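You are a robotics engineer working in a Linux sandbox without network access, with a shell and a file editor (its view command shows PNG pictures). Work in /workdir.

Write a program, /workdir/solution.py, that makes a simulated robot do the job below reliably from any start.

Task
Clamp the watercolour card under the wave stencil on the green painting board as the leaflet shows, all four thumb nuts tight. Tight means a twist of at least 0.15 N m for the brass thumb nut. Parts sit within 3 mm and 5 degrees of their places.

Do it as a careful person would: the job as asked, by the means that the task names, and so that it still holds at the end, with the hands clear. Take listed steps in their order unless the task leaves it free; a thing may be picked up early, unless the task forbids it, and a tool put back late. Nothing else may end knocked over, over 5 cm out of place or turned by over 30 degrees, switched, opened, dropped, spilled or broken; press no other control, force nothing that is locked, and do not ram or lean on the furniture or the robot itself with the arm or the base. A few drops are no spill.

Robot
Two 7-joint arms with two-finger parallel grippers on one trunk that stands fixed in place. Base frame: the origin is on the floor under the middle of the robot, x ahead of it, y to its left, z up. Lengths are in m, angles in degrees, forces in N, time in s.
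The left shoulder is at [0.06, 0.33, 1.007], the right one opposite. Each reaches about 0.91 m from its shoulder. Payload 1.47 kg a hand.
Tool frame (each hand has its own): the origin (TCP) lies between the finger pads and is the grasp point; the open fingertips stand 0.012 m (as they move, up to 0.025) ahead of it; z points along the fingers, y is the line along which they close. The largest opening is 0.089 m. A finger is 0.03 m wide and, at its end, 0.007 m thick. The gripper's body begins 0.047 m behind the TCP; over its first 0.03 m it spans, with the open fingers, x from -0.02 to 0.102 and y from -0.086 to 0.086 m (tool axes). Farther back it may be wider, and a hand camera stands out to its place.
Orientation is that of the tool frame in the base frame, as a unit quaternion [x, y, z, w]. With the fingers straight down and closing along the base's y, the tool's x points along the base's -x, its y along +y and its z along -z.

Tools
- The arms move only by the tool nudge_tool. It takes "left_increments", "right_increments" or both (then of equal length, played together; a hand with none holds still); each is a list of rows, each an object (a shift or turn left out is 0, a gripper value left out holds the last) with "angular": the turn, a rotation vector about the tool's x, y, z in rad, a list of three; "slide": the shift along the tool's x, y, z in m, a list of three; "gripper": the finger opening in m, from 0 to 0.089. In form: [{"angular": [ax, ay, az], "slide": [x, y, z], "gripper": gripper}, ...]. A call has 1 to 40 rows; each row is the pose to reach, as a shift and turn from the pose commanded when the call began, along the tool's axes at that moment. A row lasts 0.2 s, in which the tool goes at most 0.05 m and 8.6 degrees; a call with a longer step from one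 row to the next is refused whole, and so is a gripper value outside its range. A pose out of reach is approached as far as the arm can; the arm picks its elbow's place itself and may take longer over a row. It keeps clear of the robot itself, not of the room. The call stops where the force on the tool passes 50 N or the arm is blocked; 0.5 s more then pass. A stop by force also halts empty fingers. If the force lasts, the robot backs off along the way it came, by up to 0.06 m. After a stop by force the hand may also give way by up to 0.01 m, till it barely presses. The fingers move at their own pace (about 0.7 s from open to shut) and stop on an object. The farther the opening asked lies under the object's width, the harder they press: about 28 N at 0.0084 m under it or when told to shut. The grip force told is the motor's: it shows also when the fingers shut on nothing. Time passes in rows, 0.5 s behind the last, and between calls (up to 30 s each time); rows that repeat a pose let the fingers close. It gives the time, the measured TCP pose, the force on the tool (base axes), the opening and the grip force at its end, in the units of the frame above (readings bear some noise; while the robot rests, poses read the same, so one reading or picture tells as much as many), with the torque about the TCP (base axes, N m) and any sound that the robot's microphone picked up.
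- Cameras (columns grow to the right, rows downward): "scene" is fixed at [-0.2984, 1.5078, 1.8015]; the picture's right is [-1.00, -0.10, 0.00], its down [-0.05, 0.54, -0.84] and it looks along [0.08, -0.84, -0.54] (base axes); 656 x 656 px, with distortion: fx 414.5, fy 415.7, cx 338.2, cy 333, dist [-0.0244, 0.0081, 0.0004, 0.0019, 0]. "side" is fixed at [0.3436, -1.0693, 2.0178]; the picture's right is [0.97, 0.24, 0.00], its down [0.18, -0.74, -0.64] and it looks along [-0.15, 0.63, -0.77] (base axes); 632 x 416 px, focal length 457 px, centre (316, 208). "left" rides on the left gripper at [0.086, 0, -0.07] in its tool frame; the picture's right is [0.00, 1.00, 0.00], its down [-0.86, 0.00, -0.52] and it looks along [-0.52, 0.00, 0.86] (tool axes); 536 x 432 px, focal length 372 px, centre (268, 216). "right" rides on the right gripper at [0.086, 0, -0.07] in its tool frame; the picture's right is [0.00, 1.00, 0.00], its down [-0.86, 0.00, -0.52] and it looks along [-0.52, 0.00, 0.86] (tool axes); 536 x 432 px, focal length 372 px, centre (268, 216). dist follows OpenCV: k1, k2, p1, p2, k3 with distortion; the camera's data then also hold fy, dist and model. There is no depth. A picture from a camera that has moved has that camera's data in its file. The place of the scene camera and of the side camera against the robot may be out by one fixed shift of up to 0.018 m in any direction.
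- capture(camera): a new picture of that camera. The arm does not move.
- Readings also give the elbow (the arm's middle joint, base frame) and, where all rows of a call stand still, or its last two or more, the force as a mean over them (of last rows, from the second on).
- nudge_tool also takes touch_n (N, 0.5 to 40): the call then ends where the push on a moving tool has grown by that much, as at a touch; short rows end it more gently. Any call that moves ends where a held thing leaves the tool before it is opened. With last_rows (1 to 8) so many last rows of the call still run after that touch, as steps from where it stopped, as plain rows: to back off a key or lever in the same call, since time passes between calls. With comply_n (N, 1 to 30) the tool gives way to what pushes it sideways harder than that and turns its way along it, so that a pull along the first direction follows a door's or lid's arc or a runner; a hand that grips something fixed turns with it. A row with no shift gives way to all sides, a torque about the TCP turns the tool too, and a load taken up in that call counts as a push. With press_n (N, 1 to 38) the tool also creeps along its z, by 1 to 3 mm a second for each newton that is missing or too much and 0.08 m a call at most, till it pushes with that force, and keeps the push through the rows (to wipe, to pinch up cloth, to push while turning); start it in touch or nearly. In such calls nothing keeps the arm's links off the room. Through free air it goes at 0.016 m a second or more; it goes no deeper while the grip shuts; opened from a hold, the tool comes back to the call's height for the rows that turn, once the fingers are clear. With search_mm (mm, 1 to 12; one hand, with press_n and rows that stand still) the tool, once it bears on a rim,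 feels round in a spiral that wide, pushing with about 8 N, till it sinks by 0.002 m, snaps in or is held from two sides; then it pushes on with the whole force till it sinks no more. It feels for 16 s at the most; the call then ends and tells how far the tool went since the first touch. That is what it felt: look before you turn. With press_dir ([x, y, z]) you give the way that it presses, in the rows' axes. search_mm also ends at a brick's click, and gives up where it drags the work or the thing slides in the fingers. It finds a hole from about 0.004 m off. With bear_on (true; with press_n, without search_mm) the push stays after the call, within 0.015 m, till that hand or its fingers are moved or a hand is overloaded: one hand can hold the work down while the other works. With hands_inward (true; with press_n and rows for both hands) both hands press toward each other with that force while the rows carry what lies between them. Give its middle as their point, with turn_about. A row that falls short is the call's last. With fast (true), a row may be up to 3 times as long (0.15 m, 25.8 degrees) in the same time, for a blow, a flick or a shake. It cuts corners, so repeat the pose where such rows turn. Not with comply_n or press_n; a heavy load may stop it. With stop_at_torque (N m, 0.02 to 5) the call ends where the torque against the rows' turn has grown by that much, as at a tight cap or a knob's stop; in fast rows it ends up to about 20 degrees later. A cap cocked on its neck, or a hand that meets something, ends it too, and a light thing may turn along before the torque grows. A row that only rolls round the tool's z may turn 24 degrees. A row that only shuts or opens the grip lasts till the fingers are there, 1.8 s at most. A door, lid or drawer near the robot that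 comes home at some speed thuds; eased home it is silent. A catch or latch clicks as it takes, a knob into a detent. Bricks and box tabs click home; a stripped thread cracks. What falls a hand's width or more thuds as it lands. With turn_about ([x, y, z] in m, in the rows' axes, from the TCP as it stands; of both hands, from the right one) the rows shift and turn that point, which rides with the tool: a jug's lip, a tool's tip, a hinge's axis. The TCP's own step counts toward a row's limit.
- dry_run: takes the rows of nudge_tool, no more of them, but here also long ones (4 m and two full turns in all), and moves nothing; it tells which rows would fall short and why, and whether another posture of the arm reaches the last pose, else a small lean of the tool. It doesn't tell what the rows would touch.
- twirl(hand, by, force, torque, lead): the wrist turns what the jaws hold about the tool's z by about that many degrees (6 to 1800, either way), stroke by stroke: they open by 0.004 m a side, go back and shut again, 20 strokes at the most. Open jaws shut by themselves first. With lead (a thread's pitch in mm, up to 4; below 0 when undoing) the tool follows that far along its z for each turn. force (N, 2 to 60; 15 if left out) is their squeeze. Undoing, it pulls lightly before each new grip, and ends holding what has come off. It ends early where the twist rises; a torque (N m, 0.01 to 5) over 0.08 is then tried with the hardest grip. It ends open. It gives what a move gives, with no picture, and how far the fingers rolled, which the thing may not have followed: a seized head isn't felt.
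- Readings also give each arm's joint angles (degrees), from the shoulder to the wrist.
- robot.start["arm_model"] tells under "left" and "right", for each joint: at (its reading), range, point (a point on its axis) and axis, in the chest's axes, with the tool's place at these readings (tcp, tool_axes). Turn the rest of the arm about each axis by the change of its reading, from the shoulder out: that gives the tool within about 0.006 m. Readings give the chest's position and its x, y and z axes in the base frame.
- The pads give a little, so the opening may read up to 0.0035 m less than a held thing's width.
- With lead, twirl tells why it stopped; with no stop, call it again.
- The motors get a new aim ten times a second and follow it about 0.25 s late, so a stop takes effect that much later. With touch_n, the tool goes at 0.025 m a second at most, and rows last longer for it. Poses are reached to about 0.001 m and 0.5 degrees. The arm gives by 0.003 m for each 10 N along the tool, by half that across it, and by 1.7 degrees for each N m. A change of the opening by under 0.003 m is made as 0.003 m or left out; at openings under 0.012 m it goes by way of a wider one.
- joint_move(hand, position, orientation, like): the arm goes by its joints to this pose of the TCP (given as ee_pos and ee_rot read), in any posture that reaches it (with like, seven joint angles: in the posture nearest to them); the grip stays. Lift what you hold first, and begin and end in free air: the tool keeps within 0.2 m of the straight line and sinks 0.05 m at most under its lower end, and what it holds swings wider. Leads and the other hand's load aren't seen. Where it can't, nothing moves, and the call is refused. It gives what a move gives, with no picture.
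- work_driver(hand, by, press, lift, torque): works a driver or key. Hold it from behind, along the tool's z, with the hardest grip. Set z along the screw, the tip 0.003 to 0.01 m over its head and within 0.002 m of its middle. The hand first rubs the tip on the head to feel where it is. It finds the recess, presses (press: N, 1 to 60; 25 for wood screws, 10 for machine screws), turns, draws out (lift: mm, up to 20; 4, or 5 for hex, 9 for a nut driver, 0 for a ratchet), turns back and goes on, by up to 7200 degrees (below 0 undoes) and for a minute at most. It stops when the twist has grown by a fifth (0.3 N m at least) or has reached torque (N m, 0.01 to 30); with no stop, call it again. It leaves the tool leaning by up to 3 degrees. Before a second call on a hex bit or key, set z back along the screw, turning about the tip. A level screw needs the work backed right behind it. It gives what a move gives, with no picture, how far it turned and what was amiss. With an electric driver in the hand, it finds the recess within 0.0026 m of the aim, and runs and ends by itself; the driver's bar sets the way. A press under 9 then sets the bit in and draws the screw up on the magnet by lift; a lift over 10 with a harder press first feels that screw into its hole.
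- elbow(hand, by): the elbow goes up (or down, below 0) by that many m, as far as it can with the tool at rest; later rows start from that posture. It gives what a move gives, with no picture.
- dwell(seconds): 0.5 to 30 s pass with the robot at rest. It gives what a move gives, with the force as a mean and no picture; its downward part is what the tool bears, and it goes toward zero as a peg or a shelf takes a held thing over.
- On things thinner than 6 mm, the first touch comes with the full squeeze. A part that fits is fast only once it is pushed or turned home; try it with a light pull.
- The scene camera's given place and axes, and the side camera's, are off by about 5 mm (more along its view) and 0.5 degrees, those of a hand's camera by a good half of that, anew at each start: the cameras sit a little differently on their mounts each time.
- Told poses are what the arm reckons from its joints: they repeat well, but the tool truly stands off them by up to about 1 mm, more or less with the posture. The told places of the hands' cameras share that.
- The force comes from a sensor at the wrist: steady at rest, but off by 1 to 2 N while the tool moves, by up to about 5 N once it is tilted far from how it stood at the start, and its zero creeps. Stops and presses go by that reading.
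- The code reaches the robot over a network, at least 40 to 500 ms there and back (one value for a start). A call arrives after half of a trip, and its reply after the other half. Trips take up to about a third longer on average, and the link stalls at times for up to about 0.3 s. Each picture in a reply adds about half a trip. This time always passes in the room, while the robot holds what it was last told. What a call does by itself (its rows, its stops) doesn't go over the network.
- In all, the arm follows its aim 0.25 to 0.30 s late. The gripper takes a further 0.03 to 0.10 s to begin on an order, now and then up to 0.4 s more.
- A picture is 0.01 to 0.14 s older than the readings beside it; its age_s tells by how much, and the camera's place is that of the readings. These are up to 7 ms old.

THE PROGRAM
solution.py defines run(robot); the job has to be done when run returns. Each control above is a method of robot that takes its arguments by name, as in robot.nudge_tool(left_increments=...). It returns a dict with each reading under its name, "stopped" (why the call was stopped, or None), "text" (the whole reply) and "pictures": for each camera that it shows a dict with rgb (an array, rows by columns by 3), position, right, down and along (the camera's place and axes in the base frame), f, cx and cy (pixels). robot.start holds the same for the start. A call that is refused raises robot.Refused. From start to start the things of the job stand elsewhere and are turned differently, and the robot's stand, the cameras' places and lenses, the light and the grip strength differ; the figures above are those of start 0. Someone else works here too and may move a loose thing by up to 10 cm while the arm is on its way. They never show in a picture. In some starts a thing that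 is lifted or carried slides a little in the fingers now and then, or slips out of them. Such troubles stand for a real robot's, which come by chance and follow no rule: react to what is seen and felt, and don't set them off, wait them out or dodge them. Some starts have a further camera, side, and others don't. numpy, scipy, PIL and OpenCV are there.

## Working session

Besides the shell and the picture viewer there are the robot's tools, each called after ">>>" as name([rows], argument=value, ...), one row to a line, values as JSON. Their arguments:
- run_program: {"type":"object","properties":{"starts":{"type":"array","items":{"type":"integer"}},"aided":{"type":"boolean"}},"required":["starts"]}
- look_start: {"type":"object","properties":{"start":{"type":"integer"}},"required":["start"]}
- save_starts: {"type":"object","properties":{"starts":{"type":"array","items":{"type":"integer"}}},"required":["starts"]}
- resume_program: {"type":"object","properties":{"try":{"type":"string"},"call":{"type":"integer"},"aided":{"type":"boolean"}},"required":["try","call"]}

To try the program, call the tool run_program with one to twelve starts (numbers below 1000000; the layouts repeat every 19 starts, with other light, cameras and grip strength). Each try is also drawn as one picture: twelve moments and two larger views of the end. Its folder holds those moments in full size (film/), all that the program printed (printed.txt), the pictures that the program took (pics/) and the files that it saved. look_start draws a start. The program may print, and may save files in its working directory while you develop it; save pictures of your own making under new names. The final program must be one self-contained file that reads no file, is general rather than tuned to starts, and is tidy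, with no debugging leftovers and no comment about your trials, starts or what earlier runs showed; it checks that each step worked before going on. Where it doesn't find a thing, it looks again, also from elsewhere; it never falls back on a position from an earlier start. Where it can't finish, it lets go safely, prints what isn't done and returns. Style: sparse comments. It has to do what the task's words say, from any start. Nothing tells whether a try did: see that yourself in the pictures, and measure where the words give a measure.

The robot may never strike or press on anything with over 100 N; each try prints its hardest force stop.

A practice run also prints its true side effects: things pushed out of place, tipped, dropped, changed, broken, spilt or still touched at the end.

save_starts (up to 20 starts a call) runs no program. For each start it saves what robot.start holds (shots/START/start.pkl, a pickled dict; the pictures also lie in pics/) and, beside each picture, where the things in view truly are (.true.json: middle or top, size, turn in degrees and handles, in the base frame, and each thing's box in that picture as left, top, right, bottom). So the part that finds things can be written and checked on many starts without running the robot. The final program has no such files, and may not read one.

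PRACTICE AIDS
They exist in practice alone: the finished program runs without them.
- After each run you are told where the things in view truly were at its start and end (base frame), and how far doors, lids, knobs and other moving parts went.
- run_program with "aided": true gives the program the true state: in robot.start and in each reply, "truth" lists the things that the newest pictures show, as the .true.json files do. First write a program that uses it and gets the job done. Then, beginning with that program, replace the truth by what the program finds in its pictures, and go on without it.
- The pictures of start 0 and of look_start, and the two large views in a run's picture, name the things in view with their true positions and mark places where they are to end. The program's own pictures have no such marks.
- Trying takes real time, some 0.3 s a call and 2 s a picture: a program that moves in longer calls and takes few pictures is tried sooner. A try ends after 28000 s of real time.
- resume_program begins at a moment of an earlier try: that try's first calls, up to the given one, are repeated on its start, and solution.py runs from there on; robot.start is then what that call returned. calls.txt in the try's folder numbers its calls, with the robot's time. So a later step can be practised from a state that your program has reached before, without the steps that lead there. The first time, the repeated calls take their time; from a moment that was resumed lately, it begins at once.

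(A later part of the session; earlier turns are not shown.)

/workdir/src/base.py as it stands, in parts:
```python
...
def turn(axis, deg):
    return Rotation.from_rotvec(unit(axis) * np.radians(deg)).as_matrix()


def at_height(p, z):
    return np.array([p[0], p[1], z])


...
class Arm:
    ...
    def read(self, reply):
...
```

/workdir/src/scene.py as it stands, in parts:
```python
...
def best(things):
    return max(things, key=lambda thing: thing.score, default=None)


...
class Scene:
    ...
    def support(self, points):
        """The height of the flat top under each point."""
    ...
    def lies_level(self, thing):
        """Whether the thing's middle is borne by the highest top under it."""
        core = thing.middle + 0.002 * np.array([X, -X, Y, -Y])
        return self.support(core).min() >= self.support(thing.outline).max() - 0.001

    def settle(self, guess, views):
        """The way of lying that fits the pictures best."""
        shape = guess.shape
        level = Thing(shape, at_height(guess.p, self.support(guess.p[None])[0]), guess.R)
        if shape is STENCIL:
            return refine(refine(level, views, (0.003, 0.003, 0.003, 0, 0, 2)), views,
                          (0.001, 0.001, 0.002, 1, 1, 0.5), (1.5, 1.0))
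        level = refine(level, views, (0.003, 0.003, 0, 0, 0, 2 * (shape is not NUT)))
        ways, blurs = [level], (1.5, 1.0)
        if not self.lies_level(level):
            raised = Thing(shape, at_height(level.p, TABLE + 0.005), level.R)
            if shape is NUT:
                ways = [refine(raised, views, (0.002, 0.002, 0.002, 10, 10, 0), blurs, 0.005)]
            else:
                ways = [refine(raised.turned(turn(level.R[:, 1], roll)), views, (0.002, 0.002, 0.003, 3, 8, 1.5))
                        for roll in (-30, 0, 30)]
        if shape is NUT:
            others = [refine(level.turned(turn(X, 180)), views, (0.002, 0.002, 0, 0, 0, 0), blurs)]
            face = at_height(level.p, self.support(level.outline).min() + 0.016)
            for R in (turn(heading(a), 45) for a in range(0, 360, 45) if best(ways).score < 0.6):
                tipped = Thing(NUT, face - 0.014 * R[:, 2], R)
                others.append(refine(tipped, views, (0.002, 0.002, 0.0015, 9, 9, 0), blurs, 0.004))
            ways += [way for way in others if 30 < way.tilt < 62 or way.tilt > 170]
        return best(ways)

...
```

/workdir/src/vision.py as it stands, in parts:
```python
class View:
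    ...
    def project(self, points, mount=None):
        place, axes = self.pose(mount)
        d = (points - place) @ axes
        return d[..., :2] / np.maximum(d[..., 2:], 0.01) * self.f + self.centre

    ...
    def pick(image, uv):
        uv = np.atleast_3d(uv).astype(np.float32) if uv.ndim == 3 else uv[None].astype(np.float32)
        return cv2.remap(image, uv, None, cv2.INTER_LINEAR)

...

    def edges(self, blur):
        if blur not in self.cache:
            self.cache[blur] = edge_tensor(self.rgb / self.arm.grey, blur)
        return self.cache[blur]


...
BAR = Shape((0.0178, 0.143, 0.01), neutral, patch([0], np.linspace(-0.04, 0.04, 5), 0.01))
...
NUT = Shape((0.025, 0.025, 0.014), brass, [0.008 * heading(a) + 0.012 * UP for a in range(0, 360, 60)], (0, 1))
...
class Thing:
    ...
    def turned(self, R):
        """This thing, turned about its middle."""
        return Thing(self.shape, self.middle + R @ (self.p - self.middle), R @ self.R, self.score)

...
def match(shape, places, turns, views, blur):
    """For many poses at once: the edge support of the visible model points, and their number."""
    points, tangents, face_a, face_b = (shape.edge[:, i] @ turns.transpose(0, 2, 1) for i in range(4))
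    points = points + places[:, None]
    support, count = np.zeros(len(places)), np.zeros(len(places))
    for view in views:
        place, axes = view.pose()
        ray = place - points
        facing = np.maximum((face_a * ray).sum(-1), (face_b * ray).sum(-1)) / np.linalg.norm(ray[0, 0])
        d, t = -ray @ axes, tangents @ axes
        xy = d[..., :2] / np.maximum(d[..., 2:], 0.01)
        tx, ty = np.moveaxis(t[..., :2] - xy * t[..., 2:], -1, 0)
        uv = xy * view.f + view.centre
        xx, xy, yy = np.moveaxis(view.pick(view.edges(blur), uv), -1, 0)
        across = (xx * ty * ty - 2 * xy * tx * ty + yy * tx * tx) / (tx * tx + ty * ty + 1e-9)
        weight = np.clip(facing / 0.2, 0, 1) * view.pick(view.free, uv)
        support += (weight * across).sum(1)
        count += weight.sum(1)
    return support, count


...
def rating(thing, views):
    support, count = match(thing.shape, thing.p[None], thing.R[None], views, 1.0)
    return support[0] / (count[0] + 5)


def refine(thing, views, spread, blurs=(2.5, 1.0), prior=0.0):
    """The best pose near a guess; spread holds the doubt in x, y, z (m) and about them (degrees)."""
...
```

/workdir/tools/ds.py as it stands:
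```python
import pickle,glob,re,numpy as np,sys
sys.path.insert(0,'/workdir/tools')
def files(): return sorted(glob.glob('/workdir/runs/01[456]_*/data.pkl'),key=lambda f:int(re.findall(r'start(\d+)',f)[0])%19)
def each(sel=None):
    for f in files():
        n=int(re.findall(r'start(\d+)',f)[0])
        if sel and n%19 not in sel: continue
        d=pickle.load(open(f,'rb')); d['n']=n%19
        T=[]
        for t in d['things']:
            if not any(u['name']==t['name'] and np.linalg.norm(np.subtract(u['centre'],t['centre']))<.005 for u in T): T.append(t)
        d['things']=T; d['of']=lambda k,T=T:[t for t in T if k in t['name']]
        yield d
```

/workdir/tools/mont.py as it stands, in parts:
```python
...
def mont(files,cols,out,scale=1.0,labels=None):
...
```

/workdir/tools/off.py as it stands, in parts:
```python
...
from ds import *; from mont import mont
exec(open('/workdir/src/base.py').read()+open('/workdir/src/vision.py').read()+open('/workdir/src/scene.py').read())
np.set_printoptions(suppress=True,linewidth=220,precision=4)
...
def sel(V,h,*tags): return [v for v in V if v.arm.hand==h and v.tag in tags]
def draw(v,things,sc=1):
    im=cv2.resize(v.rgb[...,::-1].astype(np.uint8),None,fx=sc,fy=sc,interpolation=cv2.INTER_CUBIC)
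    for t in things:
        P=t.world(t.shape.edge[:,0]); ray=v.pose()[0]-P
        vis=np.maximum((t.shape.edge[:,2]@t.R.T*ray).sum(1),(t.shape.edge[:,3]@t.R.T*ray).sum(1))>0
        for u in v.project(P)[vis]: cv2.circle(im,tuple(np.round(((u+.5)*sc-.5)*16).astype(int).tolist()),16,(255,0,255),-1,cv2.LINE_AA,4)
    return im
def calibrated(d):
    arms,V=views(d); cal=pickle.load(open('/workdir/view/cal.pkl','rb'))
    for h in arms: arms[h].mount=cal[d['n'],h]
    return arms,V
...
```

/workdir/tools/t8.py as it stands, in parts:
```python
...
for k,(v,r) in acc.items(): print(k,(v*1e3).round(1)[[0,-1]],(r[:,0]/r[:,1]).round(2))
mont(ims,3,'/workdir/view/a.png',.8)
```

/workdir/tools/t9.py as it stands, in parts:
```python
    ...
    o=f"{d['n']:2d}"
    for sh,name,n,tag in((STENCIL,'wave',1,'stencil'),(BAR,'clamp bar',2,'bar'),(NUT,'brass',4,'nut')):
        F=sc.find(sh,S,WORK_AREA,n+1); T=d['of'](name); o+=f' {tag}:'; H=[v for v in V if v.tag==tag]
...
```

```bash
cd /workdir/tools && cat > t11.py <<'EOF'
from off import *
ims=[]
for d in each([17,8,11,14,6]):
    arms,V=calibrated(d); S=[v for v in V if v.tag=='survey']
    for t,hv in zip(d['of']('brass'),sel(V,'right','nut')):
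        if t['tilt']>0: continue
        z=.748 if t['centre'][2]>.752 else .74
        a=refine(Thing(NUT,at_height(t['centre'],z),np.eye(3)),S+[hv],(.001,.001,0,0,0,0),(1.5,1.0))
        b=refine(a,[hv],(.001,.001,0,0,0,0),(1.5,1.0))
        r=[(lambda s,c:s[0]/(c[0]+5))(*match(NUT,b.p[None],b.R[None],[hv],bl)) for bl in(1.,1.5,2.5)]
        u=hv.project(b.middle).astype(int)*3; im=cv2.copyMakeBorder(draw(hv,[b],3),120,120,120,120,0)[u[1]:u[1]+240,u[0]:u[0]+240].copy()
        cv2.putText(im,f"{d['n']} {rating(a,[hv]):.2f} {r[0]:.2f} {r[1]:.2f} {r[2]:.2f}",(2,235),0,.5,(255,255,0),1); ims.append(im)
    if d['n'] in(6,17):
        for t,hv in zip(d['of']('clamp bar'),sel(V,'right','bar')):
            if t['tilt']>20: ims.append(cv2.resize(hv.rgb[20:340,108:428,::-1].astype(np.uint8),(240,240)))
mont(ims,7,'/workdir/view/a.png',labels=['']*len(ims))
EOF
python3 t11.py
```

```text
(no output)
```

View /workdir/view/a.png

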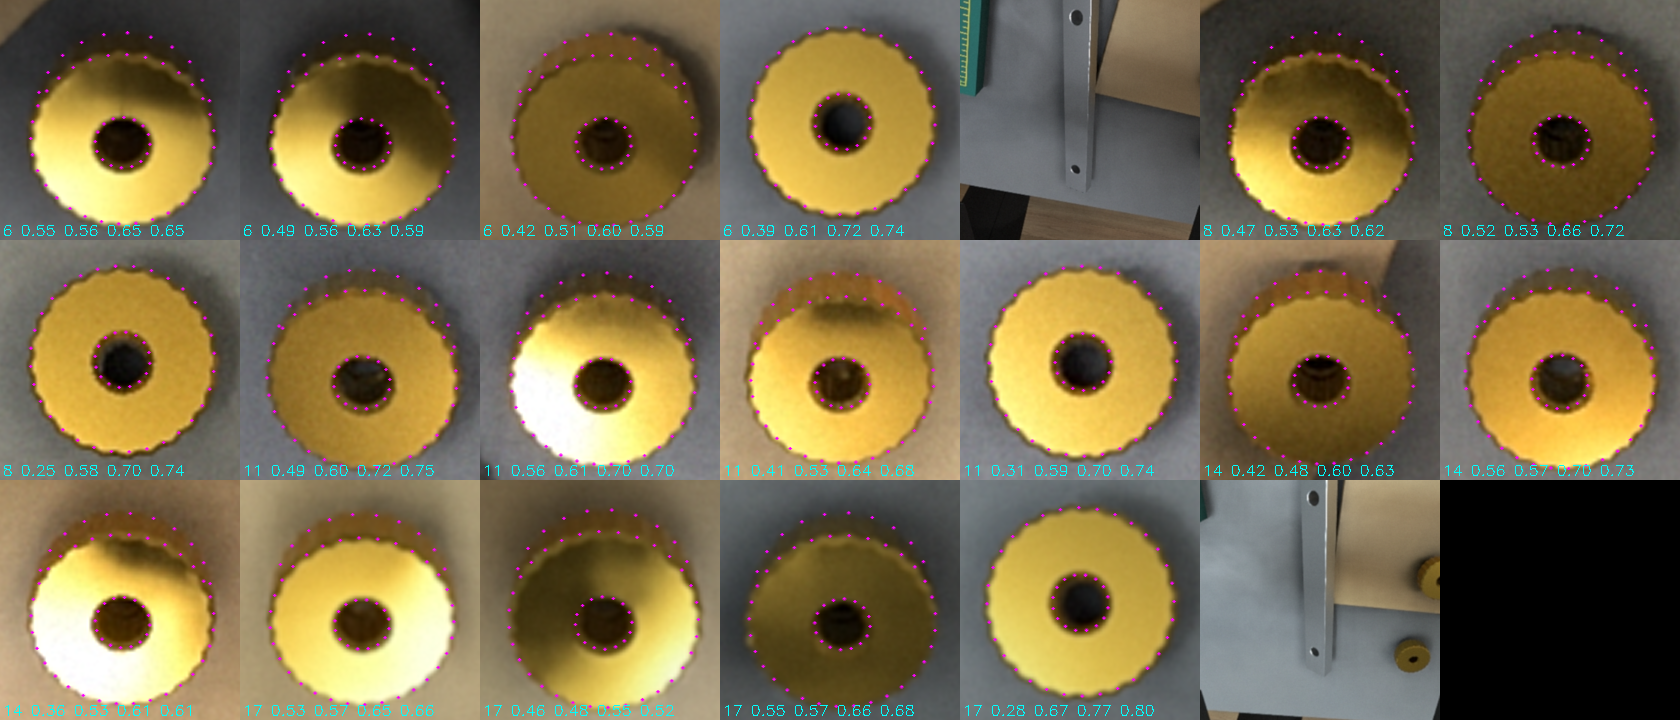

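```bash
cd /workdir && python3 - <<'EOF'
s=open('src/vision.py').read()
s=s.replace('''        xx, xy, yy = np.moveaxis(view.pick(view.edges(blur), uv), -1, 0)
''','''        xx, xy, yy = np.moveaxis(view.pick(view.edges(blur, d[0, :, 2].mean()), uv), -1, 0)
''')
s=s.replace('''    def edges(self, blur):
        if blur not in self.cache:''','''    def edges(self, blur, distance):
        blur *= 2 if distance < 0.19 else 1.5 if distance < 0.26 else 1
        if blur not in self.cache:''')
open('src/vision.py','w').write(s)
s=open('src/scene.py').read()
a=s.index("        if not self.lies_level(level):"); b=s.index("        if shape is NUT:\n            others")
s=s[:a]+'''        raised = Thing(shape, at_height(level.p, self.support(level.outline).min() + 0.005), level.R)
        if not self.lies_level(level):
            spread = (0.002, 0.002, 0.002, 10, 10, 0) if shape is NUT else (0.002, 0.002, 0.003, 3, 6, 1.5)
            ways = [refine(raised, views, spread, prior=0.005)]
        if shape is BAR and best(ways).score < 0.6:
            for roll in (-33, 33):
                rolled = raised.turned(turn(level.R[:, 1], roll))
                ways.append(refine(rolled, views, (0.003, 0.002, 0.002, 2, 6, 1.5), prior=0.004))
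'''+s[b:]
s=s.replace("ways += [way for way in others if 30 < way.tilt < 62 or way.tilt > 170]","odd = [way for way in others if 30 < way.tilt < 62 or way.tilt > 170]\n            ways += [way for way in odd if way.score > ways[0].score + 0.02 * self.lies_level(level)]")
open('src/scene.py','w').write(s)
EOF
cd tools; export OMP_NUM_THREADS=1 OPENBLAS_NUM_THREADS=1; python3 t9.py 0 > /tmp/a0 2>&1 & python3 t9.py 1 > /tmp/a1 2>&1; wait; cat /tmp/a0 /tmp/a1
```

```text
 0 stencil:. bar:.. nut:.. 0.47 e1.5 t38/42 >0.58 e1.4 t38 | 0.38 e1.6 t45/46 >0.46 e1.3 t43 | 38s
 2 stencil:. bar:.. nut:... 0.62 e3.5 t5/15 >0.70 e0.8 t14 | 47s
 4 stencil: 0.81 e2.7 t0/0 | bar:.. nut:. 0.67 e0.8 t2/0 >0.59 e1.1 t3 |.. 41s
 6 stencil:. bar:. 0.49 e2.5 t23/29 >0.64 e2.1 t24 | nut:.... 48s
 8 stencil:. bar:.. nut:. 0.68 e0.5 t16/14 >0.64 e0.6 t16 |.. 0.35 FALSE | 40s
10 stencil: 0.83 e2.2 t0/0 | bar:.. nut:.... 47s
12 stencil:. bar: 0.63 e1.1 t10/14 >0.82 e1.1 t10 | 0.63 e0.5 t4/5 >0.79 e0.6 t4 | nut:.... 0.35 FALSE | 49s
14 stencil:. bar:.. nut:... 0.44 e1.2 t43/46 >0.58 e1.4 t43 | 48s
16 stencil:. bar:.. nut:.... 0.35 FALSE | 47s
18 stencil: 0.76 e2.2 t0/0 | bar:.. 0.36 FALSE | nut:... 0.44 e1.2 t38/43 >0.43 e1.6 t40 | 0.37 FALSE | 39s
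 1 stencil:. bar:.. nut:... 0.39 e1.7 t15/46 >0.60 e2.3 t43 | 0.37 FALSE | 35s
 3 stencil: 0.78 e2.3 t1/0 | bar:. 0.60 e0.7 t6/0 >0.82 e0.3 t0 | nut:... 0.56 e1.5 t17/15 >0.63 e1.5 t16 | 49s
 5 stencil:. bar:. 0.61 e0.9 t9/10 >0.79 e0.8 t9 | nut:.... 0.34 FALSE | 40s
 7 stencil:. bar:.. nut:.. 0.55 e1.9 t13/14 >0.59 e2.1 t13 | 0.40 e4.1 t8/50 >0.35 e1.1 t45 | 0.34 FALSE | 49s
 9 stencil:. bar:.. nut:... 0.40 e1.9 t44/50 >0.55 e1.5 t46 | 41s
11 stencil:. bar:.. nut:.... 0.35 FALSE | 45s
13 stencil:. bar: 0.65 e0.7 t3/0 >0.79 e0.7 t4 | 0.58 e0.6 t4/5 >0.79 e0.4 t4 | nut:.... 46s
15 stencil:. bar:. 0.61 e1.2 t5/9 >0.75 e1.0 t7 | nut:... 0.42 e4.3 t16/54 >0.37 e2.8 t31 | 45s
17 stencil:. bar:. 0.45 e1.1 t28/37 >0.40 e0.9 t30 | nut:.... 0.35 FALSE | 45s
```

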